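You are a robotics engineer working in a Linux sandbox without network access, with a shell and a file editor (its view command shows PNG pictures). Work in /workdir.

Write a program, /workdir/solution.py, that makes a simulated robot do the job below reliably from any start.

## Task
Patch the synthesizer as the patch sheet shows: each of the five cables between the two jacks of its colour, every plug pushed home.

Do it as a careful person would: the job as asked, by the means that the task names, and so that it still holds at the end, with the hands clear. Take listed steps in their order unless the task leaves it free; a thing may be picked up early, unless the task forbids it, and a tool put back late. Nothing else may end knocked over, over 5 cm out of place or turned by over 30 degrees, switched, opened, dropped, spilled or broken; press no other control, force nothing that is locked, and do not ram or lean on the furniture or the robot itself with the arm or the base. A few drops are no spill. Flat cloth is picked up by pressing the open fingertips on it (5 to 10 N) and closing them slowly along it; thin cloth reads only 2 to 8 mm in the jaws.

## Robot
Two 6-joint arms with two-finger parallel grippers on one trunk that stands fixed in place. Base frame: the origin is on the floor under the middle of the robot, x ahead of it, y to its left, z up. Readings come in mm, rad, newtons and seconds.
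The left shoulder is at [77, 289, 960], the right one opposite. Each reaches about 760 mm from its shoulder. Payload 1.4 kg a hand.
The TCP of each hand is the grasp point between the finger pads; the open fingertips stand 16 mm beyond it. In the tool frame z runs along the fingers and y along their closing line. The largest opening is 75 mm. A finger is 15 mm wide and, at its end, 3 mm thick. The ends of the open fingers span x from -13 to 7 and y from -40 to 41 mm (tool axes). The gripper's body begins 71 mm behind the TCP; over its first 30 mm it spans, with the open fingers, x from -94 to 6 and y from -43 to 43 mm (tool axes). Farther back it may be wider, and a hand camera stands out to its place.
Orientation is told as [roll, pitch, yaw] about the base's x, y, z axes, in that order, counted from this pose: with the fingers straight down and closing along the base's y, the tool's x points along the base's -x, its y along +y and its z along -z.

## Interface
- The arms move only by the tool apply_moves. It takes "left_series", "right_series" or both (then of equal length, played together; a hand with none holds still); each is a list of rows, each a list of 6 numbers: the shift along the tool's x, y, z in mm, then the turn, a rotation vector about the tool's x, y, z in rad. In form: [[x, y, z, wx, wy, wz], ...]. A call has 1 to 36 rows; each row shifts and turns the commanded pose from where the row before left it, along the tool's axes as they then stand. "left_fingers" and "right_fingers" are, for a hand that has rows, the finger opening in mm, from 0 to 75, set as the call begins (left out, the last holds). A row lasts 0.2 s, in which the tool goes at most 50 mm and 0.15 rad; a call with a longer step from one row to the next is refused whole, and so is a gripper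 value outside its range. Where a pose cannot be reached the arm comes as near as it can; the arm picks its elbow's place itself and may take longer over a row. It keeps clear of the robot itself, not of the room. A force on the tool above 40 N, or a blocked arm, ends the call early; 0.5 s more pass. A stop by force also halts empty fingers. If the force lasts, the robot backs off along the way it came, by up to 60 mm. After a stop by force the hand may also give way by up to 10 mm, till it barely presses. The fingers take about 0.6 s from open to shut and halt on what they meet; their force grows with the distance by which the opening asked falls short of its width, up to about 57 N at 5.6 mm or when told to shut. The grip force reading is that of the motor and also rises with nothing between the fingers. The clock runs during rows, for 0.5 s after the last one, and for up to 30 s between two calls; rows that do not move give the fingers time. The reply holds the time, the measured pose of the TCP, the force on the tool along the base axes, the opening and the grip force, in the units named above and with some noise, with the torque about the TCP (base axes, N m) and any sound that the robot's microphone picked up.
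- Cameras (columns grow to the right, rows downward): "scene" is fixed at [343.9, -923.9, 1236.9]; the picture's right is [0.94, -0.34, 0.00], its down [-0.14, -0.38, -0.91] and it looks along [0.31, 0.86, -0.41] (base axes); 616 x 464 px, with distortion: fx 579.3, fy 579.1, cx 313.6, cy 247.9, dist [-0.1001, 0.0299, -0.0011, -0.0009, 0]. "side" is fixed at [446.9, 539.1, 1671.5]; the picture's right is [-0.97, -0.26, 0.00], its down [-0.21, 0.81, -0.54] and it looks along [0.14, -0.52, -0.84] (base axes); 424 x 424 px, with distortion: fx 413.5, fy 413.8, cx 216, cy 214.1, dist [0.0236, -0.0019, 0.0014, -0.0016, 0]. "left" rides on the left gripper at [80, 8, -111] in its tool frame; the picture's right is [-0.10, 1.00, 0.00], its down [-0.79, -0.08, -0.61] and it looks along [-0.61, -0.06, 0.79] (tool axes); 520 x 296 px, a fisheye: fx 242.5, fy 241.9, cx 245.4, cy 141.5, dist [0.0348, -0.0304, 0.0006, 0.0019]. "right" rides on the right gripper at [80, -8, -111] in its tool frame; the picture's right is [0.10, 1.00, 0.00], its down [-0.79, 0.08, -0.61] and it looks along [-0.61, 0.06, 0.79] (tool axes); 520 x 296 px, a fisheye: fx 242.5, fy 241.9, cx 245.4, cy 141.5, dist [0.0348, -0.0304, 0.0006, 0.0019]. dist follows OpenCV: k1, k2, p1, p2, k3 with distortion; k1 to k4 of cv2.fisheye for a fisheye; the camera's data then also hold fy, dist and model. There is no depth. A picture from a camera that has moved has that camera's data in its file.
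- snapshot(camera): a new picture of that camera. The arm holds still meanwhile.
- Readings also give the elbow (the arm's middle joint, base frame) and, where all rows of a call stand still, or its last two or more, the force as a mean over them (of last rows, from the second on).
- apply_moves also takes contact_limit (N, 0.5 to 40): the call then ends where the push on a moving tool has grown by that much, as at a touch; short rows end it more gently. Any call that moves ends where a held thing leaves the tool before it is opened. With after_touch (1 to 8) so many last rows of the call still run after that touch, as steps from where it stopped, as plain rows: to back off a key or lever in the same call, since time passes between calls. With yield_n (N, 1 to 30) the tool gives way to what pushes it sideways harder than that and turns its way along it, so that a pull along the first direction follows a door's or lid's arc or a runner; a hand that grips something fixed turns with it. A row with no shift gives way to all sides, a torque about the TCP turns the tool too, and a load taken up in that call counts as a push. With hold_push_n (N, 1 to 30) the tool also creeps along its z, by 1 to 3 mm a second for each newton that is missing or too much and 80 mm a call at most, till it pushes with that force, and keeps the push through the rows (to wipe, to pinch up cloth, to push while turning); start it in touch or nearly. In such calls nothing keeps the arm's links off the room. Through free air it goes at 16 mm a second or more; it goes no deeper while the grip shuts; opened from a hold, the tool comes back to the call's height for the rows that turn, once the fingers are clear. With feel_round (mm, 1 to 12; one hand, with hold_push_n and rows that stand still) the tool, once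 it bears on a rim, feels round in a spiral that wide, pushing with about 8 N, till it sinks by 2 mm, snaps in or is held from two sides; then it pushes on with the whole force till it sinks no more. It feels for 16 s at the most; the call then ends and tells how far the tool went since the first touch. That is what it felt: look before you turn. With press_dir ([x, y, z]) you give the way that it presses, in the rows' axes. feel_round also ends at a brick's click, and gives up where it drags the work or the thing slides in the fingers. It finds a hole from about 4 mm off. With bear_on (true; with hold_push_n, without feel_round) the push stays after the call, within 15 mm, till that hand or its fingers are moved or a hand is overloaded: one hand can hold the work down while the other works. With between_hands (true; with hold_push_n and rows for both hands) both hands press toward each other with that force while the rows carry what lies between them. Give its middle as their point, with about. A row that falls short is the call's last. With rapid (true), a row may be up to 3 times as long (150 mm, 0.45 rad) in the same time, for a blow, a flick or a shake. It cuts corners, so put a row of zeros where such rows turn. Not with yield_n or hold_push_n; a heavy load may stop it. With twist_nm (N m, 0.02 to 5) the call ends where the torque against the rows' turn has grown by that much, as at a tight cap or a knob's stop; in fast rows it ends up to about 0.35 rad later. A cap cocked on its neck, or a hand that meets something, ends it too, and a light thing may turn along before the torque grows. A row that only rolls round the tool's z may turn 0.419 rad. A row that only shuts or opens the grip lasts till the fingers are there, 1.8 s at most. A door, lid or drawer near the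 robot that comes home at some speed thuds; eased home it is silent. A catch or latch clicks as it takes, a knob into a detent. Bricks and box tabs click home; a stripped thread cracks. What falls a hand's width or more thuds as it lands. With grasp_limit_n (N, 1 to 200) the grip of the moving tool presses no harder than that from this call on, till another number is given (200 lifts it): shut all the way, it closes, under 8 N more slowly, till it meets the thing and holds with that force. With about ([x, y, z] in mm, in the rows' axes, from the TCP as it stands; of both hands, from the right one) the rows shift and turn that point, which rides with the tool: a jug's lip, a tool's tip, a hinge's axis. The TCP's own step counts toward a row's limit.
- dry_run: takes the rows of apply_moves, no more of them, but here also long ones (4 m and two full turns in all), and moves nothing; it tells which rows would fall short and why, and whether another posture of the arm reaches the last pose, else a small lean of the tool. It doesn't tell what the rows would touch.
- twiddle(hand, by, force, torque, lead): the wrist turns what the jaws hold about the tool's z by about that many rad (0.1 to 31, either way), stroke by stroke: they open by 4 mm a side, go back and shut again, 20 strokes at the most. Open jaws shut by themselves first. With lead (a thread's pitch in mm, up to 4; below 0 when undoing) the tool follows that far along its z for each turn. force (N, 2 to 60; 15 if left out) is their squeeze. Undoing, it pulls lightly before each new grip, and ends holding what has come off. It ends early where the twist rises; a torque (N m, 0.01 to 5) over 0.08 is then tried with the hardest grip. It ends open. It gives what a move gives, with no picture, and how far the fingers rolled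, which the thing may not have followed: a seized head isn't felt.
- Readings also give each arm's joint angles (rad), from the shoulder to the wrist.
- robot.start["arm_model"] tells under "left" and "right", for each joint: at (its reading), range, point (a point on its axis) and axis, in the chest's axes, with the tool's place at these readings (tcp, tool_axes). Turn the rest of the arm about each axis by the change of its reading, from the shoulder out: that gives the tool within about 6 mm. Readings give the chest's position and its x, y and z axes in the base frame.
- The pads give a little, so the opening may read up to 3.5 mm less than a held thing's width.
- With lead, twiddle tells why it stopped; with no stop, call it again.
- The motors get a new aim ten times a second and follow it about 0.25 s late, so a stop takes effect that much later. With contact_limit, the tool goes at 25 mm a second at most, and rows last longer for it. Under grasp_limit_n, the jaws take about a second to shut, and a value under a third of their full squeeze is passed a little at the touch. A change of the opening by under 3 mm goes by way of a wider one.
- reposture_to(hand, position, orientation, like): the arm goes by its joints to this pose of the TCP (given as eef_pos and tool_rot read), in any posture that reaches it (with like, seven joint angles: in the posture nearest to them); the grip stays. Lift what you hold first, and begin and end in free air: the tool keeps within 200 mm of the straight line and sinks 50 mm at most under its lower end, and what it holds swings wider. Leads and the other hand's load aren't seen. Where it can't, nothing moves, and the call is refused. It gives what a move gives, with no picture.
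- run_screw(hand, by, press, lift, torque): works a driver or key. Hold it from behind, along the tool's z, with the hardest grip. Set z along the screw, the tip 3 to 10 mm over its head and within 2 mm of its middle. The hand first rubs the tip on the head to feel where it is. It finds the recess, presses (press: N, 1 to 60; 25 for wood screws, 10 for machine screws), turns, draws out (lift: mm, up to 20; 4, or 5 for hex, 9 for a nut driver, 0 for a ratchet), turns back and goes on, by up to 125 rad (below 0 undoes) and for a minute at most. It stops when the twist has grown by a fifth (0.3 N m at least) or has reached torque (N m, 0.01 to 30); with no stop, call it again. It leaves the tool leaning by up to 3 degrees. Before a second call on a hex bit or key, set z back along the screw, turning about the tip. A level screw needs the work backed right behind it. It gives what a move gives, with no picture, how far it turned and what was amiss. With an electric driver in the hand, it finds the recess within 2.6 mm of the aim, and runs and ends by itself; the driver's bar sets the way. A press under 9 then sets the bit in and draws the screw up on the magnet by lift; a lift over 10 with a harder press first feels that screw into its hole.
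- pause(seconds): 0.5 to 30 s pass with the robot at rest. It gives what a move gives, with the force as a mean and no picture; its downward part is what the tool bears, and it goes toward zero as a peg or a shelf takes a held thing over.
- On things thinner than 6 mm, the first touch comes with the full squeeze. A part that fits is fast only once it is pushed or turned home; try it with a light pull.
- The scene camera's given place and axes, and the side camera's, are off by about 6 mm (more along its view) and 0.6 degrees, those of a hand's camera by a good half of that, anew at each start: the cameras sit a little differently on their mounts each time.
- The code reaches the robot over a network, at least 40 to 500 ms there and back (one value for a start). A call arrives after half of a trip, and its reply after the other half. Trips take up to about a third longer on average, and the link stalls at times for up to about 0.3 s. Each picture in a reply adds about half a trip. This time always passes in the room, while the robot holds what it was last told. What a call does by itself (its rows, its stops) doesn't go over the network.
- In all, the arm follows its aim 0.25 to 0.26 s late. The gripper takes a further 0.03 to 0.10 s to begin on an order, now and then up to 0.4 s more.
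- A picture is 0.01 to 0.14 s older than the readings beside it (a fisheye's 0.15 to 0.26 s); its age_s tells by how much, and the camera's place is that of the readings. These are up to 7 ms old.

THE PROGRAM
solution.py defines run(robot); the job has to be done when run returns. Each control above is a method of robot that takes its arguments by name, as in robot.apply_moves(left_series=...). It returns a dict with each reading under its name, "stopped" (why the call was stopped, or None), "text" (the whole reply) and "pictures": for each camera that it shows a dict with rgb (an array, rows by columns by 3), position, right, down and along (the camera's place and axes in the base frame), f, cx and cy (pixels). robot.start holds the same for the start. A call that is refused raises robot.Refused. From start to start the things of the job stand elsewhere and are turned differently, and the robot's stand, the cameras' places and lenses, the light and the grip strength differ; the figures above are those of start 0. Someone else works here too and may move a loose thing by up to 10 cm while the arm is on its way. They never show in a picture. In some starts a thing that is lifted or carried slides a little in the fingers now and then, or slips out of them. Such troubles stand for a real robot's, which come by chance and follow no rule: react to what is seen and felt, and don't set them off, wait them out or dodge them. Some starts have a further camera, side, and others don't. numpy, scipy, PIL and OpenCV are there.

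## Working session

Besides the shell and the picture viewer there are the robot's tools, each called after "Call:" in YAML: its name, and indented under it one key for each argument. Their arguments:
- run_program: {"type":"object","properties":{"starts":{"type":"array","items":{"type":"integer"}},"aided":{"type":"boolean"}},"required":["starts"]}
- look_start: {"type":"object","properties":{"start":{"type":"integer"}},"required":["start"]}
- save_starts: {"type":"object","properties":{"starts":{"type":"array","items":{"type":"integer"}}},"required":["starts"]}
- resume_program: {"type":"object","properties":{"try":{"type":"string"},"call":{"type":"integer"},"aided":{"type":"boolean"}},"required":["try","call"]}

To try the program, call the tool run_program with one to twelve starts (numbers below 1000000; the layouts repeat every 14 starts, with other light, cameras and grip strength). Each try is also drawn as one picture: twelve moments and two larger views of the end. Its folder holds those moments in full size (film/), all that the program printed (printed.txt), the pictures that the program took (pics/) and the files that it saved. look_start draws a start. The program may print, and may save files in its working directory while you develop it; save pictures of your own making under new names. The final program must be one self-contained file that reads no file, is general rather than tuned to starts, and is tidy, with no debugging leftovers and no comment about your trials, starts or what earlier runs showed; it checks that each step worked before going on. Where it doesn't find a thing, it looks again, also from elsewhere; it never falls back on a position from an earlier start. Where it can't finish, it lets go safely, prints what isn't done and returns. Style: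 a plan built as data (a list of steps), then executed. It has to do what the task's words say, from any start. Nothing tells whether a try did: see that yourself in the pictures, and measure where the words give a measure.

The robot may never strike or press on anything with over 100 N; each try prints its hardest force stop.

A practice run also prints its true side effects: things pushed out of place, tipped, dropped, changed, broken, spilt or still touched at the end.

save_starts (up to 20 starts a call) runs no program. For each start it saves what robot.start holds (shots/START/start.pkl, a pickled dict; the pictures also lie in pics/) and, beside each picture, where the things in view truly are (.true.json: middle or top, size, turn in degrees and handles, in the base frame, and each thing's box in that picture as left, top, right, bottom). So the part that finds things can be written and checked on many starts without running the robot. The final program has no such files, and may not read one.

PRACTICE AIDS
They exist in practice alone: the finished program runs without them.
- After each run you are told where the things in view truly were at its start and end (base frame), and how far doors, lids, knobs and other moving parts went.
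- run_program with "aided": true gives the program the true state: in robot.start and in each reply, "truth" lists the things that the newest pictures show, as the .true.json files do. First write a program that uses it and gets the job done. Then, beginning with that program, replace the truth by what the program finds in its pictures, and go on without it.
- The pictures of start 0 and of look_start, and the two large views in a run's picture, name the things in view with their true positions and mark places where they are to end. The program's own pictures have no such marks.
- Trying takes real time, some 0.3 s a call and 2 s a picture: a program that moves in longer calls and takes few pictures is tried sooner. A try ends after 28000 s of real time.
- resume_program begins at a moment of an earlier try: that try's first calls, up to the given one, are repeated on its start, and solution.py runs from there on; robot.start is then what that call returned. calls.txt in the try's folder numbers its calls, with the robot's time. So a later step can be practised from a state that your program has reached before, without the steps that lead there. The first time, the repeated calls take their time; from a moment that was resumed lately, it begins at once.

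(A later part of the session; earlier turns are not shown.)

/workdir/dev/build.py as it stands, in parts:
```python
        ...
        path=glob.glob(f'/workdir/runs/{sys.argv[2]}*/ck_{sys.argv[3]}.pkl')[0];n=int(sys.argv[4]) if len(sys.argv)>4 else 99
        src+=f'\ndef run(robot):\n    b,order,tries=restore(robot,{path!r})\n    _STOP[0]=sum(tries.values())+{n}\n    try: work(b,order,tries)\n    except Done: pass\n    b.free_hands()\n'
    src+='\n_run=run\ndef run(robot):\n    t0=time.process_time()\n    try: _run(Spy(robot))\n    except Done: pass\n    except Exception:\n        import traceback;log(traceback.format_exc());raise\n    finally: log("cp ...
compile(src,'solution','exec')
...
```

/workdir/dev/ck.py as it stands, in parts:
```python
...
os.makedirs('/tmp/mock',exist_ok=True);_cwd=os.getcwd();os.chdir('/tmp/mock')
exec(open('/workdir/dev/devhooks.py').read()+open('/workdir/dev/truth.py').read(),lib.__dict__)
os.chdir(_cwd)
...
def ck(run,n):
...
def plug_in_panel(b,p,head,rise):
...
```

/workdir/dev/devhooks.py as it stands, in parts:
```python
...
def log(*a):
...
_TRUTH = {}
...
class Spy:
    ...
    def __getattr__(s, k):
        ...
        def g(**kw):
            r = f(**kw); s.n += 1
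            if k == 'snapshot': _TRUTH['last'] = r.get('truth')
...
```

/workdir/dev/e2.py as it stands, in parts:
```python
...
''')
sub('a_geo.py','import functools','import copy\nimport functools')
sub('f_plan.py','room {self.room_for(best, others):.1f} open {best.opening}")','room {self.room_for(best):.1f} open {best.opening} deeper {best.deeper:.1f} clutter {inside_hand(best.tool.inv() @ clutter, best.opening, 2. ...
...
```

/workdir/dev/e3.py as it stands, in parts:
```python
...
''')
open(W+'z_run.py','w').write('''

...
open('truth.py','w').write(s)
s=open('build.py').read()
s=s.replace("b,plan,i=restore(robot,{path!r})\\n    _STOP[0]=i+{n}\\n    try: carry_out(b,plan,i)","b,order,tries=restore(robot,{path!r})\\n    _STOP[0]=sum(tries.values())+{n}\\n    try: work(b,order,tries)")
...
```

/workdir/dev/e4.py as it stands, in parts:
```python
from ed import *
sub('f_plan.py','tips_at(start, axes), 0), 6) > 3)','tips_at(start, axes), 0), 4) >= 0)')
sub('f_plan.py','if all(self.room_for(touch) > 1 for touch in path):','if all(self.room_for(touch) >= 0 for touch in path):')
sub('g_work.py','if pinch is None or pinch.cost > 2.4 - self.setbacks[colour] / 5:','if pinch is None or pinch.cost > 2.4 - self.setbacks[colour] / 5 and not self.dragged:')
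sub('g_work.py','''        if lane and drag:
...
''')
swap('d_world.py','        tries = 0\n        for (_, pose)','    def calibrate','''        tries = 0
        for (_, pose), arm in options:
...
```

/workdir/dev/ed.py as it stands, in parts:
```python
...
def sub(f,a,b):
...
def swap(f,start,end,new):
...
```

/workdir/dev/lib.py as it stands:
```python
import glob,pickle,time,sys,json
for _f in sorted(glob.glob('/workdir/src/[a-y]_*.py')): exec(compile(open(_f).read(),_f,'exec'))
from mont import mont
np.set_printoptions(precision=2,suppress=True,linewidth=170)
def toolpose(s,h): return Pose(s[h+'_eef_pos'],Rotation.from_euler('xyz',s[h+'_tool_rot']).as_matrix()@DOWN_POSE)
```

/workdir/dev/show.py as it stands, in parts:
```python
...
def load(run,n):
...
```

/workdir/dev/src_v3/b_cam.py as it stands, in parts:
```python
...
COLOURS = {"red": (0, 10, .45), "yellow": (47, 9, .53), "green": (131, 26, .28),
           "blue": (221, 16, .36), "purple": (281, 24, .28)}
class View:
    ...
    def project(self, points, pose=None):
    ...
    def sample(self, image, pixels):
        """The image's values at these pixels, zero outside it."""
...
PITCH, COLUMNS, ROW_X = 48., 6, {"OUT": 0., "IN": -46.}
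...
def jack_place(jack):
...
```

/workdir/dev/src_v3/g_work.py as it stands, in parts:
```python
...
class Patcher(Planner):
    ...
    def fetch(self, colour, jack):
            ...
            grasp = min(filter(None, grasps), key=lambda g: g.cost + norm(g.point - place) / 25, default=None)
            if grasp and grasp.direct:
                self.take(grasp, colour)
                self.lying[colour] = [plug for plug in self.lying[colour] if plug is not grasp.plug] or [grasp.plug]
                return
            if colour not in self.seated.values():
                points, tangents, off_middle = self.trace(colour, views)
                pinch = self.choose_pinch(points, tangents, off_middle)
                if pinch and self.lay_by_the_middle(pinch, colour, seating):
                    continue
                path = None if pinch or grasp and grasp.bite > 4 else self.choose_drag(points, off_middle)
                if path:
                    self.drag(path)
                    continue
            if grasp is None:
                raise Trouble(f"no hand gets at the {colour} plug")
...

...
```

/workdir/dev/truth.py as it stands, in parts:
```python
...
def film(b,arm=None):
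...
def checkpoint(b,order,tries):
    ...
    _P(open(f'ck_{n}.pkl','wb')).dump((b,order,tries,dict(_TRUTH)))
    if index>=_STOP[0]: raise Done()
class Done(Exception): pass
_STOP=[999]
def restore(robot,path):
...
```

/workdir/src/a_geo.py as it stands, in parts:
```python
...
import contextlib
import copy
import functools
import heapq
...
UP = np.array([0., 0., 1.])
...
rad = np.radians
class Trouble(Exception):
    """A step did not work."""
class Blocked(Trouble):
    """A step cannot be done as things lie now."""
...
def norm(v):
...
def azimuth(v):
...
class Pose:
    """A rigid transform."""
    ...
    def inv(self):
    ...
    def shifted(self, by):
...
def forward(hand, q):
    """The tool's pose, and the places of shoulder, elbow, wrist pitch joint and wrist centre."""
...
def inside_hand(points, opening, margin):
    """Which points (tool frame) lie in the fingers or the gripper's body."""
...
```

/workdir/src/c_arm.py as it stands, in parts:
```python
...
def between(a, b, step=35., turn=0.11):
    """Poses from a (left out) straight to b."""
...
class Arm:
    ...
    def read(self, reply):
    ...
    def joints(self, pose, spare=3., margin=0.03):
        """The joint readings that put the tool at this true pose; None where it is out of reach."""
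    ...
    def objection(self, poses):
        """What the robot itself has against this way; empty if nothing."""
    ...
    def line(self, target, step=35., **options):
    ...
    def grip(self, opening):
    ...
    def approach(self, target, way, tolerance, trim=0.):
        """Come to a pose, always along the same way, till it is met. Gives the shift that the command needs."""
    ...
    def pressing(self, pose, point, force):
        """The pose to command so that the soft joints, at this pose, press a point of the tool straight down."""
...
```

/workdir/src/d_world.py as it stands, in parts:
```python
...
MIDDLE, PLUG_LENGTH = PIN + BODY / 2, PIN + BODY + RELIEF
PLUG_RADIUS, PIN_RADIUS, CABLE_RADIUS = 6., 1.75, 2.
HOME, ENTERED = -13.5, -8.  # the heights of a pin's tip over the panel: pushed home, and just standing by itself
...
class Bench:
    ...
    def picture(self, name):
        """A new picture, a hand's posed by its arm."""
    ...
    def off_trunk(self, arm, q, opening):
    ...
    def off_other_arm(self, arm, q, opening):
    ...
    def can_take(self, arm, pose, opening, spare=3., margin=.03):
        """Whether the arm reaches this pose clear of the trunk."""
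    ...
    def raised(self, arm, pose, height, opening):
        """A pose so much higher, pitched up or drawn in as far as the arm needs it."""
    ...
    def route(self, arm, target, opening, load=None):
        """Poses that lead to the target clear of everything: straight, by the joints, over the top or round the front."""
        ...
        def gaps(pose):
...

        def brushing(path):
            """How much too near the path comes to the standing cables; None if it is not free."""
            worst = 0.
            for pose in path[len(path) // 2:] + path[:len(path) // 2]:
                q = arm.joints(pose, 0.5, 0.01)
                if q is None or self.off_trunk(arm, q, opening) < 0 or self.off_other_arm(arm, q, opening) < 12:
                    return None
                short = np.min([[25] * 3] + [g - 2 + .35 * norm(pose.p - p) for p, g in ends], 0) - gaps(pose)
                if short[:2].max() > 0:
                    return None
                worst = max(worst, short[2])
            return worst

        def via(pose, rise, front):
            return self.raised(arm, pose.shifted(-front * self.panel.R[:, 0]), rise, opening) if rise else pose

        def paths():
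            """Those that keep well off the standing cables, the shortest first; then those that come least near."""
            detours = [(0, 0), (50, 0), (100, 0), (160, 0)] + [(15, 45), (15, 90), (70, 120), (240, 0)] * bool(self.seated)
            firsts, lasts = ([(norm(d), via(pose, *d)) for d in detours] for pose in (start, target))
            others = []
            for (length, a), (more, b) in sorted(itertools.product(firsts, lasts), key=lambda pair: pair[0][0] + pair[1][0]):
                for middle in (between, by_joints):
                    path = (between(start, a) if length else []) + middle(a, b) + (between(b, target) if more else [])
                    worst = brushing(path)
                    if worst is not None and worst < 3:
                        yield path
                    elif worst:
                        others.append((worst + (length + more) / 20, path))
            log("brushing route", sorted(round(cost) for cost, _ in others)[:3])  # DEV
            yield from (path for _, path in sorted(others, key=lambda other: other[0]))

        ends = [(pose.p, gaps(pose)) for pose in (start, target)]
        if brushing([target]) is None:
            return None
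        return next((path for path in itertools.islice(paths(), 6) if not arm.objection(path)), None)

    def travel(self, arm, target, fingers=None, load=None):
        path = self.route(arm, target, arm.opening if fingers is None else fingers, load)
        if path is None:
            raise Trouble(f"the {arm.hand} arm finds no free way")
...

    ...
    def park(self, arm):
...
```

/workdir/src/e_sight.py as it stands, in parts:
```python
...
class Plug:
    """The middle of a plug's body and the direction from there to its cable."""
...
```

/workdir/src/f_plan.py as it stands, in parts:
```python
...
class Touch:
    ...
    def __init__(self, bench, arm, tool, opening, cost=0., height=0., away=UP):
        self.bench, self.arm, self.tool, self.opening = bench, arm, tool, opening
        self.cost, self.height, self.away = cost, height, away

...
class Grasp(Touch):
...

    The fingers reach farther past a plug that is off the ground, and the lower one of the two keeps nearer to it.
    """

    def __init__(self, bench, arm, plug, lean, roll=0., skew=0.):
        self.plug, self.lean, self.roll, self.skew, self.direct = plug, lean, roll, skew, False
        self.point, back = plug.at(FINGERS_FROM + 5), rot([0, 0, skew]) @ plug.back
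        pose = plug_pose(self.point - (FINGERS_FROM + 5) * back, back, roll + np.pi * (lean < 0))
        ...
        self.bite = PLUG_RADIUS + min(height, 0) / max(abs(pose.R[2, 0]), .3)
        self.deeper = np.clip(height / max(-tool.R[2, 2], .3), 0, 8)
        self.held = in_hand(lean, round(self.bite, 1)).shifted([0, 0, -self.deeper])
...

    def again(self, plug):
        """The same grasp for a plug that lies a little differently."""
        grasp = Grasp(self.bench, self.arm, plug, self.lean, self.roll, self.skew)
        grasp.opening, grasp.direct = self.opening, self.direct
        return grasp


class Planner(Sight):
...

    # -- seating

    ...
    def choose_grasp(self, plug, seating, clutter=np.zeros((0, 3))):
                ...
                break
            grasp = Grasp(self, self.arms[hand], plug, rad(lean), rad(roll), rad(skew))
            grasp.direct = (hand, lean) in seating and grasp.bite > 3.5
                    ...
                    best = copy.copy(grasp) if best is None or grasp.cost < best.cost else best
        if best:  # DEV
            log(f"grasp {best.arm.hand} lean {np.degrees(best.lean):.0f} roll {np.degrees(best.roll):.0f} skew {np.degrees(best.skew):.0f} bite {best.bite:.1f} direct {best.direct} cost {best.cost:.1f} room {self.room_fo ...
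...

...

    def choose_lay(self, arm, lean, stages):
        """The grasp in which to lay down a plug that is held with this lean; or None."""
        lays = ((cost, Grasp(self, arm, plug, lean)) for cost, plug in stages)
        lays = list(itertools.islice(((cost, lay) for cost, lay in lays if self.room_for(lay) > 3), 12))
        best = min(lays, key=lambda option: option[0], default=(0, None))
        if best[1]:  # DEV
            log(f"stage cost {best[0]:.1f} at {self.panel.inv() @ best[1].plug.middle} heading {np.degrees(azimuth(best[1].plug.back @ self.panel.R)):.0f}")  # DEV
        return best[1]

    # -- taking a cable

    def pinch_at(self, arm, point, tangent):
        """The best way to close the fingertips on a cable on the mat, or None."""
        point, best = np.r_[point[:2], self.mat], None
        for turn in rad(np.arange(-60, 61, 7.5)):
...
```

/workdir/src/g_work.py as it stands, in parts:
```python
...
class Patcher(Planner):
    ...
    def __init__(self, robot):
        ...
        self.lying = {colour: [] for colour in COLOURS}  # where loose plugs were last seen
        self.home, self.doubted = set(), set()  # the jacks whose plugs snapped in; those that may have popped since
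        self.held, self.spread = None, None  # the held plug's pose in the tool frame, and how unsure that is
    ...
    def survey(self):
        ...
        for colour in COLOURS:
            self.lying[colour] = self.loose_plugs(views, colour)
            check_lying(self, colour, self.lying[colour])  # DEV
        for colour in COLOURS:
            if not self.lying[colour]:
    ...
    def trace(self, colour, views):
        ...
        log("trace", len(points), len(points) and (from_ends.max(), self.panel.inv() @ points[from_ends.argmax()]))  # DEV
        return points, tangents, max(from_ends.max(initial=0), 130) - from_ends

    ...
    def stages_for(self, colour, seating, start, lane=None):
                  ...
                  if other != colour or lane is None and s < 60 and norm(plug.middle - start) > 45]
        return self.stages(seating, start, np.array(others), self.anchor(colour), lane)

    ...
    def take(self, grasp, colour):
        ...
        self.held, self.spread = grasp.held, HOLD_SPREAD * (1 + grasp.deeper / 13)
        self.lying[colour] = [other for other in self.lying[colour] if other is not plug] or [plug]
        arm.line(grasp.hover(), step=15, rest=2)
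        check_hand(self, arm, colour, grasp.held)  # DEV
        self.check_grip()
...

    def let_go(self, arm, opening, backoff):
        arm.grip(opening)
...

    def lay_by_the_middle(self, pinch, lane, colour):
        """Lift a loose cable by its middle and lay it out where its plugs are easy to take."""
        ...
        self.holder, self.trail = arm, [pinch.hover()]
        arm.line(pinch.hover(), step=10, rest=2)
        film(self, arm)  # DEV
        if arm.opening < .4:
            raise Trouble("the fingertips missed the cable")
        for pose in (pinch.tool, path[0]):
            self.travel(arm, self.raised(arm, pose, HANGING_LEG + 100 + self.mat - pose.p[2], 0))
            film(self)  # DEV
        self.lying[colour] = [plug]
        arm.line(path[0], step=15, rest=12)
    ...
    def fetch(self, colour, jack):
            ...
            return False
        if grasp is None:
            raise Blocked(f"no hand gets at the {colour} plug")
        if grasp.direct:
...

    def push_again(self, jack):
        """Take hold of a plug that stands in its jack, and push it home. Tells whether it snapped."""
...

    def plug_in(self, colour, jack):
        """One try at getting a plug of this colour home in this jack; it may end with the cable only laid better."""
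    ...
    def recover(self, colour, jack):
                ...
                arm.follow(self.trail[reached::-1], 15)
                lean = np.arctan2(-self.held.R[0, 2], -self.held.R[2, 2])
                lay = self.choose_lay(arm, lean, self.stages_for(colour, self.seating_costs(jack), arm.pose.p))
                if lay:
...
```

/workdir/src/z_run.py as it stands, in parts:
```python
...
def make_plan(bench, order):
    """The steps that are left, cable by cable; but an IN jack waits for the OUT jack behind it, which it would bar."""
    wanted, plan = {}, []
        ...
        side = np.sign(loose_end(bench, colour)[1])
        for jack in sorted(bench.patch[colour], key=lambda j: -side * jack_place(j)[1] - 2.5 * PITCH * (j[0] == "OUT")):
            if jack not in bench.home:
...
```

View /workdir/dev/m.png

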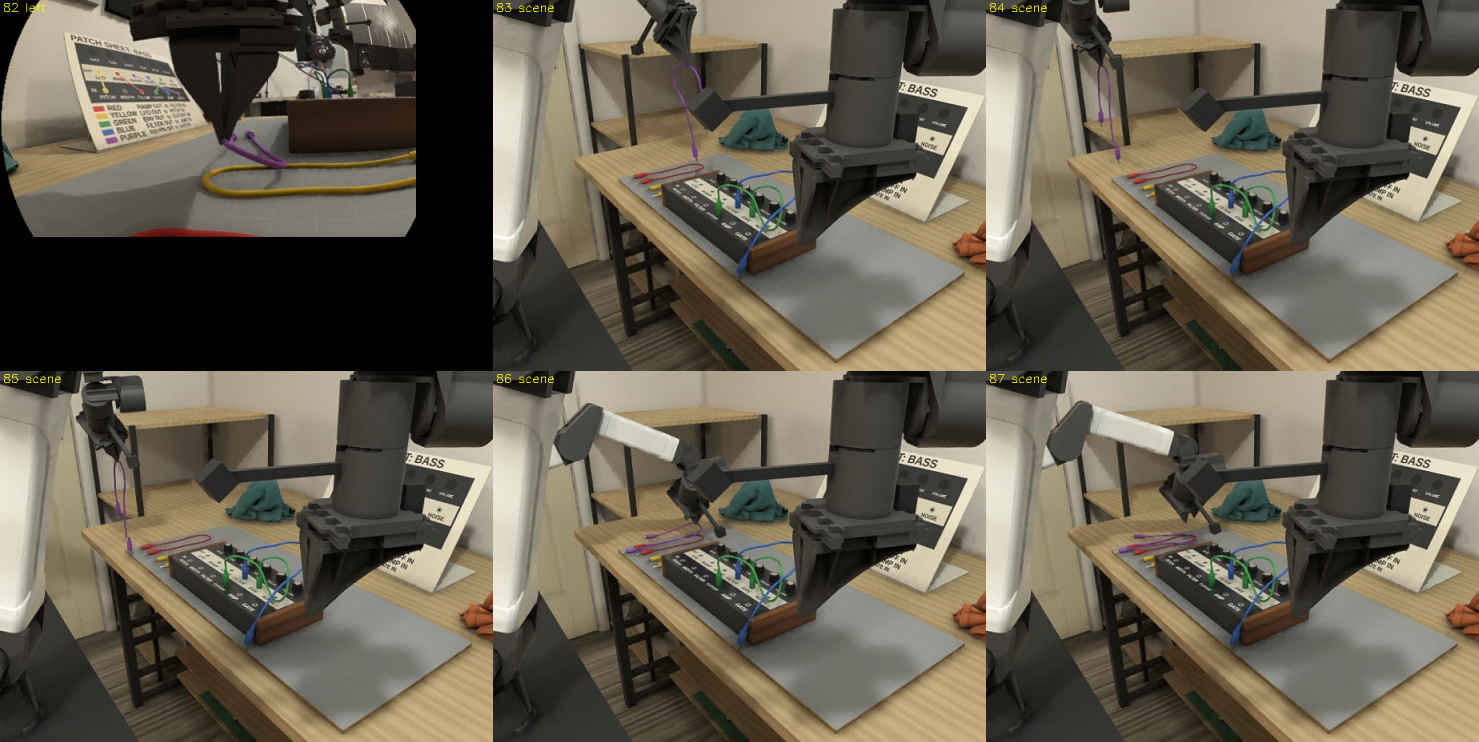

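```bash
cd /workdir/dev; cat > e5.py <<'E'
from ed import *
# grasp depth as an option
sub('f_plan.py','''    The fingers reach farther past a plug that is off the ground, and the lower one of the two keeps nearer to it.
    """

    def __init__(self, bench, arm, plug, lean, roll=0., skew=0.):
        self.plug, self.lean, self.roll, self.skew, self.direct = plug, lean, roll, skew, False
''','''    Where the plug is off the ground the fingers go deeper, by spare at most; the lower finger keeps nearer to it.
    """

    def __init__(self, bench, arm, plug, lean, roll=0., skew=0., spare=0.):
        self.plug, self.lean, self.roll, self.skew, self.spare, self.direct = plug, lean, roll, skew, spare, False
''')
sub('f_plan.py','self.deeper = np.clip(height / max(-tool.R[2, 2], .3), 0, 8)','self.deeper = min(max(height, 0) / max(-tool.R[2, 2], .3), spare)')
sub('f_plan.py','plug, self.lean, self.roll, self.skew)\n        grasp.opening','plug, self.lean, self.roll, self.skew, self.spare)\n        grasp.opening')
swap('f_plan.py','            grasp = Grasp(self, self.arms[hand], plug, rad(lean), rad(roll), rad(skew))','        if best:  # DEV','''            arm, deepest = self.arms[hand], None
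            for spare, (opening, extra) in itertools.product((7, 2, -2), ((WIDE, 0), (NARROW, 1.5))):
                grasp = Grasp(self, arm, plug, rad(lean), rad(roll), rad(skew), spare)
                grasp.opening, deepest = opening + abs(skew) / 6, deepest or grasp
                bite = grasp.bite + min(spare, 0)
                grasp.direct = (hand, lean) in seating and bite > 3.5
                grasp.cost = cost + .7 * (PLUG_RADIUS - bite) + 7 * ((hand, lean) in seating and not grasp.direct)
                grasp.cost += extra + (deepest.deeper - grasp.deeper) / 6
                if grasp is deepest and (best and grasp.cost > best.cost or not self.can_take(arm, grasp.tool, opening)):
                    break
                room = self.room_for(grasp) if bite > .8 and not (best and grasp.cost > best.cost) else -1
                if room >= 0:
                    in_the_way = min(inside_hand(grasp.tool.inv() @ clutter, grasp.opening, 2.5).sum(), 30)
                    grasp.cost += in_the_way / 6 + 12 / (min(room, 20) + 3) - .5
                    best = grasp if best is None or grasp.cost < best.cost else best
''')
sub('a_geo.py','import copy\n','')
sub('f_plan.py','        self.height, self.away','        self.height, self.away') if False else None
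swap('f_plan.py','    def choose_lay','        best = min(lays','''    def choose_lay(self, arm, lean, stages):
        """The grasp in which to lay down a plug that is held with this lean, flat if that can be; or None."""
        postures = [(0, 0), (0, -20), (0, 20), *itertools.product((30, 60), (0, -30, 30, -60, 60, -90, 90))]
        lays = []
        for count, (cost, plug) in enumerate(itertools.islice(stages, 150)):
            for rise, roll in rad(postures):
                middle = plug.middle + max(MIDDLE * np.sin(rise) + PIN_RADIUS - PLUG_RADIUS, 0) * UP
                lay = Grasp(self, arm, Plug(middle, plug.back + np.tan(rise) * UP), lean, roll)
                if self.room_for(lay) > 3:
                    lays.append((cost + 3 * rise + 2 * abs(roll), lay))
                    break
            if lays and count > 10 and min(lays, key=lambda option: option[0])[0] < cost + .5:
                break
''')
sub('f_plan.py','heading {np.degrees(azimuth(best[1].plug.back @ self.panel.R)):.0f}")  # DEV\n        return best[1]','heading {np.degrees(azimuth(best[1].plug.back @ self.panel.R)):.0f} rise {np.degrees(np.arcsin(best[1].plug.back[2])):.0f} roll {np.degrees(best[1].roll):.0f}")  # DEV\n        return best[1]')
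# route
swap('d_world.py','        def brushing(path):','    def travel(','''        def brushing(path):
            """How much too near the path comes to the standing cables; without end if it comes near anything else."""
            worst = 0.
            for pose in path[len(path) // 2:] + path[:len(path) // 2]:
                short = np.min([[25] * 3] + [g - 2 + .35 * norm(pose.p - p) for p, g in ends], 0) - gaps(pose)
                if short[:2].max() > 0:
                    return np.inf
                worst = max(worst, short[2])
            return worst

        def possible(pose):
            q = arm.joints(pose, 0.5, 0.01)
            return q is not None and self.off_trunk(arm, q, opening) >= 0 and self.off_other_arm(arm, q, opening) >= 12

        def legs(pose):
            """Ways out from an end of the route: their lengths, how much they brush, and their poses."""
            yield 0, 0, [pose]
            for rise, front in [(50, 0), (100, 0), (160, 0)] + [(15, 45), (15, 90), (70, 120), (240, 0)] * bool(self.seated):
                leg = between(pose, self.raised(arm, pose.shifted(-front * self.panel.R[:, 0]), rise, opening))
                if all(map(possible, leg)):
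                    yield np.hypot(rise, front), brushing(leg), [pose] + leg

        def paths():
            """The possible ones, by length and brushing; the middle of each is worked out only when its turn comes."""
            queue, count = [(0, 0, 0, None, between, [start], [target])], itertools.count(1)
            extended = False
            while queue or not extended:
                if not extended and (not queue or queue[0][0] > 2.5):
                    extended = True
                    for (length, worst, out), (more, other, back), middle in itertools.product(legs(start), list(legs(target)), (between, by_joints)):
                        heapq.heappush(queue, ((length + more) / 20 + max(worst, other), next(count), (length + more) / 20, None, middle, out, back))
                cost, _, base, path, middle, out, back = heapq.heappop(queue)
                if cost == np.inf:
                    return
                if path is None:
                    path = middle(out[-1], back[-1])
                    heapq.heappush(queue, (max(cost, base + brushing(path)), next(count), base, path, middle, out, back))
                elif all(map(possible, path[len(path) // 2:] + path[:len(path) // 2])):
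                    if cost - base > 10: log("brushing route", round(cost - base))  # DEV
                    yield out[1:] + path + back[-2::-1]

        ends = [(pose.p, gaps(pose)) for pose in (start, target)]
        return next((path for path in itertools.islice(paths(), 6 * possible(target)) if not arm.objection(path)), None)

''')
swap('d_world.py','            queue, count = [(0, 0, 0','                cost, _, base','''            queue, count = [], itertools.count()
            for (length, worst, out), (more, other, back), middle in itertools.product(legs(start), legs(target), (between, by_joints)):
                base = (length + more) / 20
                heapq.heappush(queue, (base + max(worst, other), next(count), base, None, middle, out, back))
            while queue:
''')
# work
sub('g_work.py','''        self.home, self.doubted''','''        self.strewn = {}  # points along each cable that has not been touched yet
        self.home, self.doubted''')
sub('g_work.py','''            self.lying[colour] = self.loose_plugs(views, colour)
''','''            self.lying[colour] = self.loose_plugs(views, colour)
            self.strewn[colour] = self.cable_on_mat(views, colour, 1)[0]
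''')
sub('g_work.py','max(from_ends.max(initial=0), 130)','max(from_ends.max(initial=0), 150)')
sub('g_work.py','''        return self.stages(seating, start, np.array(others), self''','''        others += [point for other in self.strewn if other != colour for point in self.strewn[other]]
        return self.stages(seating, start, np.array(others), self''')
sub('g_work.py','''        self.lying[colour] = [other for other in self.lying[colour] if other is not plug] or [plug]
''','''        self.lying[colour] = [other for other in self.lying[colour] if other is not plug] or [plug]
        self.strewn.pop(colour, None)
''')
sub('g_work.py','''        arm.line(pinch.hover(), step=10, rest=2)
        film(self, arm)  # DEV
        if arm.opening < .4:
            raise Trouble("the fingertips missed the cable")
        for pose in (pinch.tool, path[0]):
            self.travel(arm, self.raised(arm, pose, HANGING_LEG + 100 + self.mat - pose.p[2], 0))
            film(self)  # DEV
''','''        self.strewn.pop(colour, None)
        arm.line(pinch.hover(), step=10, rest=2)
        for pose in (pinch.tool, path[0]):
            self.travel(arm, self.raised(arm, pose, HANGING_LEG + 100 + self.mat - pose.p[2], 0))
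            film(self)  # DEV
            if not self.holds_cable(arm, colour):
                self.holder = None
                raise Trouble("the cable does not hang from the fingertips")
''')
sub('g_work.py','''    def lay_by_the_middle(''','''    def holds_cable(self, arm, colour):
        """Whether the jaws feel a cable, or the hand's camera sees it right at the fingertips."""
        if arm.opening > .6:
            return True
        view = self.picture(arm.hand)
        spots = arm.pose @ np.array(list(itertools.product(range(-4, 9, 2), range(-6, 7, 2), range(14, 24, 2))))
        log("holds", view.sample(view.colour(colour), view.project(spots)).mean())  # DEV
        return view.sample(view.colour(colour), view.project(spots)).mean() > .1

    def lay_by_the_middle(''')
swap('g_work.py','        if grasp is None:\n            raise Blocked(f"no hand gets at the {colour} plug")','    # -- seating','''        if grasp and grasp.direct:
            self.take(grasp, colour)
            return True
        lay = grasp and self.choose_lay(grasp.arm, grasp.lean, self.stages_for(colour, seating, grasp.point))
        if lay:
            self.take(grasp, colour)
            self.lay(lay, colour)
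        elif self.anchor(colour) is not None and self.setbacks[colour] > 1:
            self.unplug(colour, seating)
        else:
            raise Blocked(f"no hand gets at the {colour} plug")
        return False

''')
swap('g_work.py','    def push_again(','    def plug_in(','''    def take_seated(self, jack, gap):
        """Take hold of a plug that stands in its jack, so far from home. Gives the pose at the jack's mouth."""
        colour = self.seated.pop(jack)
        seating = self.seating_costs(jack)
        hand, lean = min(seating, key=seating.get, default=(None, None))
        seat = hand and self.seat_for(self.arms[hand], in_hand(rad(lean)), jack)
        self.seated[jack] = colour
        if seat is None:
            raise Blocked("no hand gets at the seated plug")
        arm, held = self.arms[hand], in_hand(rad(lean))
        tool = seat.mouth.shifted((HOME + gap) * UP) @ held.inv()
        self.park(self.other(arm))
        self.travel(arm, self.raised(arm, tool @ Pose([0, 0, -30]), 40, NARROW), fingers=NARROW + 2)
        arm.approach(tool, -tool.R[:, 2], 1.5)
        arm.grip(0)
        self.holder, self.held, self.trail = arm, held, [tool.shifted(50 * UP)]
        self.check_grip()
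        return seat.mouth

    def push_again(self, jack):
        """Push home a plug that stands in its jack. Tells whether it snapped."""
        gap = self.inspect(jack, [])
        if gap is None:
            self.lying[self.seated.pop(jack)] = [Plug(self.panel @ jack_place(jack), UP)]
            raise Trouble("the plug does not stand in its jack")
        return self.push_home(self.take_seated(jack, np.clip(gap, 2, 6)))

    def unplug(self, colour, seating):
        """Pull the seated plug of a cable whose other plug cannot be had, and lay the whole cable out anew."""
        jack = next(jack for jack in self.seated if self.seated[jack] == colour)
        self.take_seated(jack, 0)
        arm, tool, before = self.holder, self.holder.pose, self.ear.home
        lay = self.choose_lay(arm, self.lean(), self.stages_for(colour, seating, tool.p, LANE))
        for force in range(4, 25, 4) if lay else ():
            if self.ear.home == before:
                arm.line(arm.pressing(tool.shifted(4 * UP), self.held.p, -force), rest=2)
        if self.ear.home == before:
            arm.line(tool, rest=2)
            self.withdraw()
            raise Blocked(f"the {colour} cable cannot be laid out anew")
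        self.home.discard(jack)
        del self.seated[jack]
        arm.line(self.raised(arm, tool, 50, 12), step=10)
        self.bring_along(lay)
        self.lay(lay, colour)

''')
sub('g_work.py','''                lean = np.arctan2(-self.held.R[0, 2], -self.held.R[2, 2])
                lay = self.choose_lay(arm, lean, self''','''                lay = self.choose_lay(arm, self.lean(), self''')
sub('g_work.py','''    def let_go(self''','''    def lean(self):
        """The angle from the held plug's pin to the fingers."""
        return np.arctan2(-self.held.R[0, 2], -self.held.R[2, 2])

    def let_go(self''')
sub('z_run.py','key=lambda j: -side * jack_place(j)[1] - 2.5 * PITCH * (j[0] == "OUT")):','key=lambda jack: -side * jack_place(jack)[1]):')
sub('z_run.py','''"""The steps that are left, cable by cable; but an IN jack waits for the OUT jack behind it, which it would bar."""''','''"""The steps that are left: cable by cable, the nearer jack first; but an IN jack waits for the OUT jack it would bar."""''')
s=open('devhooks.py').read().replace("r = f(**kw); s.n += 1","r = f(**kw); s.n += 1; _TRUTH['t'] = r.get('t') or _TRUTH.get('t', 0)");open('devhooks.py','w').write(s)
s=open('truth.py').read().replace("if index>=_STOP[0]: raise Done()","if index>=_STOP[0] or _TRUTH.get('t',0)>_STOP[1]: log('CUT');raise Done()").replace("_STOP=[999]","_STOP=[999,1550]");open('truth.py','w').write(s)
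s=open('build.py').read().replace("+{n}\\n    try: work","+{n};_STOP[1]=9999\\n    try: work");open('build.py','w').write(s)
E
python e5.py; python build.py dev; cat > t40.py <<'E'
from ck import *
b,run=ck('016_start16',251);b.strewn={}
p=plug_in_panel(b,[-88.1,-160.7,-27.7],-1,63);s=b.seating_costs(('IN',4))
t=time.time();g=b.choose_grasp(p,s);print(time.time()-t)
t=time.time();b.choose_lay(b.arms['left'],rad(-50),b.stages_for('blue',s,p.middle));print(time.time()-t)
t=time.time();b.choose_lay(b.arms['right'],rad(60),b.stages_for('blue',s,p.middle,LANE));print(time.time()-t)
for a in b.arms.values():
    a.objection=lambda p:''
a=b.arms['right']
t=time.time();r=b.route(a,g.hover(),28);print(len(r),time.time()-t)
a.q=a.joints(g.hover());a.reading=a.command=forward('right',a.q)[0]
seat=b.seat_for(a,g.held,('OUT',2));t=time.time();r=b.route(a,seat.mouth.shifted(40*UP)@g.held.inv(),12,g.held.p);print(time.time()-t,np.round([b.panel.inv()@x.p for x in r]).tolist())
for n in (58,65,67,82):
    v=load(run,n);A=v.d['arms']['left'];spots=Pose(*A['pose'])@np.array(list(itertools.product(range(-4, 9, 2), range(-6, 7, 2), range(14, 24, 2))))
    print(n,v.sample(v.colour('purple'),v.project(spots)).mean())
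vs=[load(run,n) for n in range(13,19)]
for c in COLOURS:
    t=time.time();q=b.panel.inv()@b.cable_on_mat(vs,c,1)[0];print(c,len(q),q.min(0) if len(q) else '',q.max(0) if len(q) else '',round(time.time()-t,1))
E
python t40.py
```

```text
   grasp right lean 70 roll 0 skew 0 bite 6.0 direct True cost 5.0 room 9.1 open 28.0 deeper -2.0 clutter 0/0
4.101095914840698
7.411490440368652
   stage cost 8.6 at [ -35.  -320.   -45.5] heading -60 rise 0 roll 20
0.9911112785339355
8 0.11235260963439941Traceback (most recent call last):
  File "/workdir/dev/t40.py", line 12, in <module>
    seat=b.seat_for(a,g.held,('OUT',2));t=time.time();r=b.route(a,seat.mouth.shifted(40*UP)@g.held.inv(),12,g.held.p);print(time.time()-t,np.round([b.panel.inv()@x.p for x in r]).tolist())
                                                                                                                                                                               ^
TypeError: 'NoneType' object is not iterable
```

```bash
cd /workdir && ls && wc -l src/*.py && cat dev/t40.py && cat dev/ck.py
```

```text
dev
pics
runs
shots
solution.py
src
start0
   157 src/a_geo.py
   263 src/b_cam.py
   199 src/c_arm.py
   387 src/d_world.py
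    47 src/e_sheet.py
   236 src/e_sight.py
    83 src/e_upright.py
   279 src/f_plan.py
   599 src/g_work.py
   103 src/z_run.py
  2353 total
from ck import *
b,run=ck('016_start16',251);b.strewn={}
p=plug_in_panel(b,[-88.1,-160.7,-27.7],-1,63);s=b.seating_costs(('IN',4))
t=time.time();g=b.choose_grasp(p,s);print(time.time()-t)
t=time.time();b.choose_lay(b.arms['left'],rad(-50),b.stages_for('blue',s,p.middle));print(time.time()-t)
t=time.time();b.choose_lay(b.arms['right'],rad(60),b.stages_for('blue',s,p.middle,LANE));print(time.time()-t)
for a in b.arms.values():
    a.objection=lambda p:''
a=b.arms['right']
t=time.time();r=b.route(a,g.hover(),28);print(len(r),time.time()-t)
a.q=a.joints(g.hover());a.reading=a.command=forward('right',a.q)[0]
seat=b.seat_for(a,g.held,('OUT',2));t=time.time();r=b.route(a,seat.mouth.shifted(40*UP)@g.held.inv(),12,g.held.p);print(time.time()-t,np.round([b.panel.inv()@x.p for x in r]).tolist())
for n in (58,65,67,82):
    v=load(run,n);A=v.d['arms']['left'];spots=Pose(*A['pose'])@np.array(list(itertools.product(range(-4, 9, 2), range(-6, 7, 2), range(14, 24, 2))))
    print(n,v.sample(v.colour('purple'),v.project(spots)).mean())
vs=[load(run,n) for n in range(13,19)]
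for c in COLOURS:
    t=time.time();q=b.panel.inv()@b.cable_on_mat(vs,c,1)[0];print(c,len(q),q.min(0) if len(q) else '',q.max(0) if len(q) else '',round(time.time()-t,1))
from show import *
import lib
os.makedirs('/tmp/mock',exist_ok=True);_cwd=os.getcwd();os.chdir('/tmp/mock')
exec(open('/workdir/dev/devhooks.py').read()+open('/workdir/dev/truth.py').read(),lib.__dict__)
os.chdir(_cwd)
lib.log=lambda *a:print('  ',*a)
np.set_printoptions(precision=1,suppress=True,linewidth=170)
class Dummy:
    Refused=RuntimeError
    def dry_run(s,**k): return dict(text='')
def ck(run,n):
    run=glob.glob('/workdir/runs/'+run)[0]
    b,order,tries=lib.restore(Dummy(),f'{run}/ck_{n}.pkl');return b,run
def plug_in_panel(b,p,head,rise):
    return Plug(b.panel@p,b.panel.R@(heading(rad(head))*np.cos(rad(rise))+UP*np.sin(rad(rise))))
```

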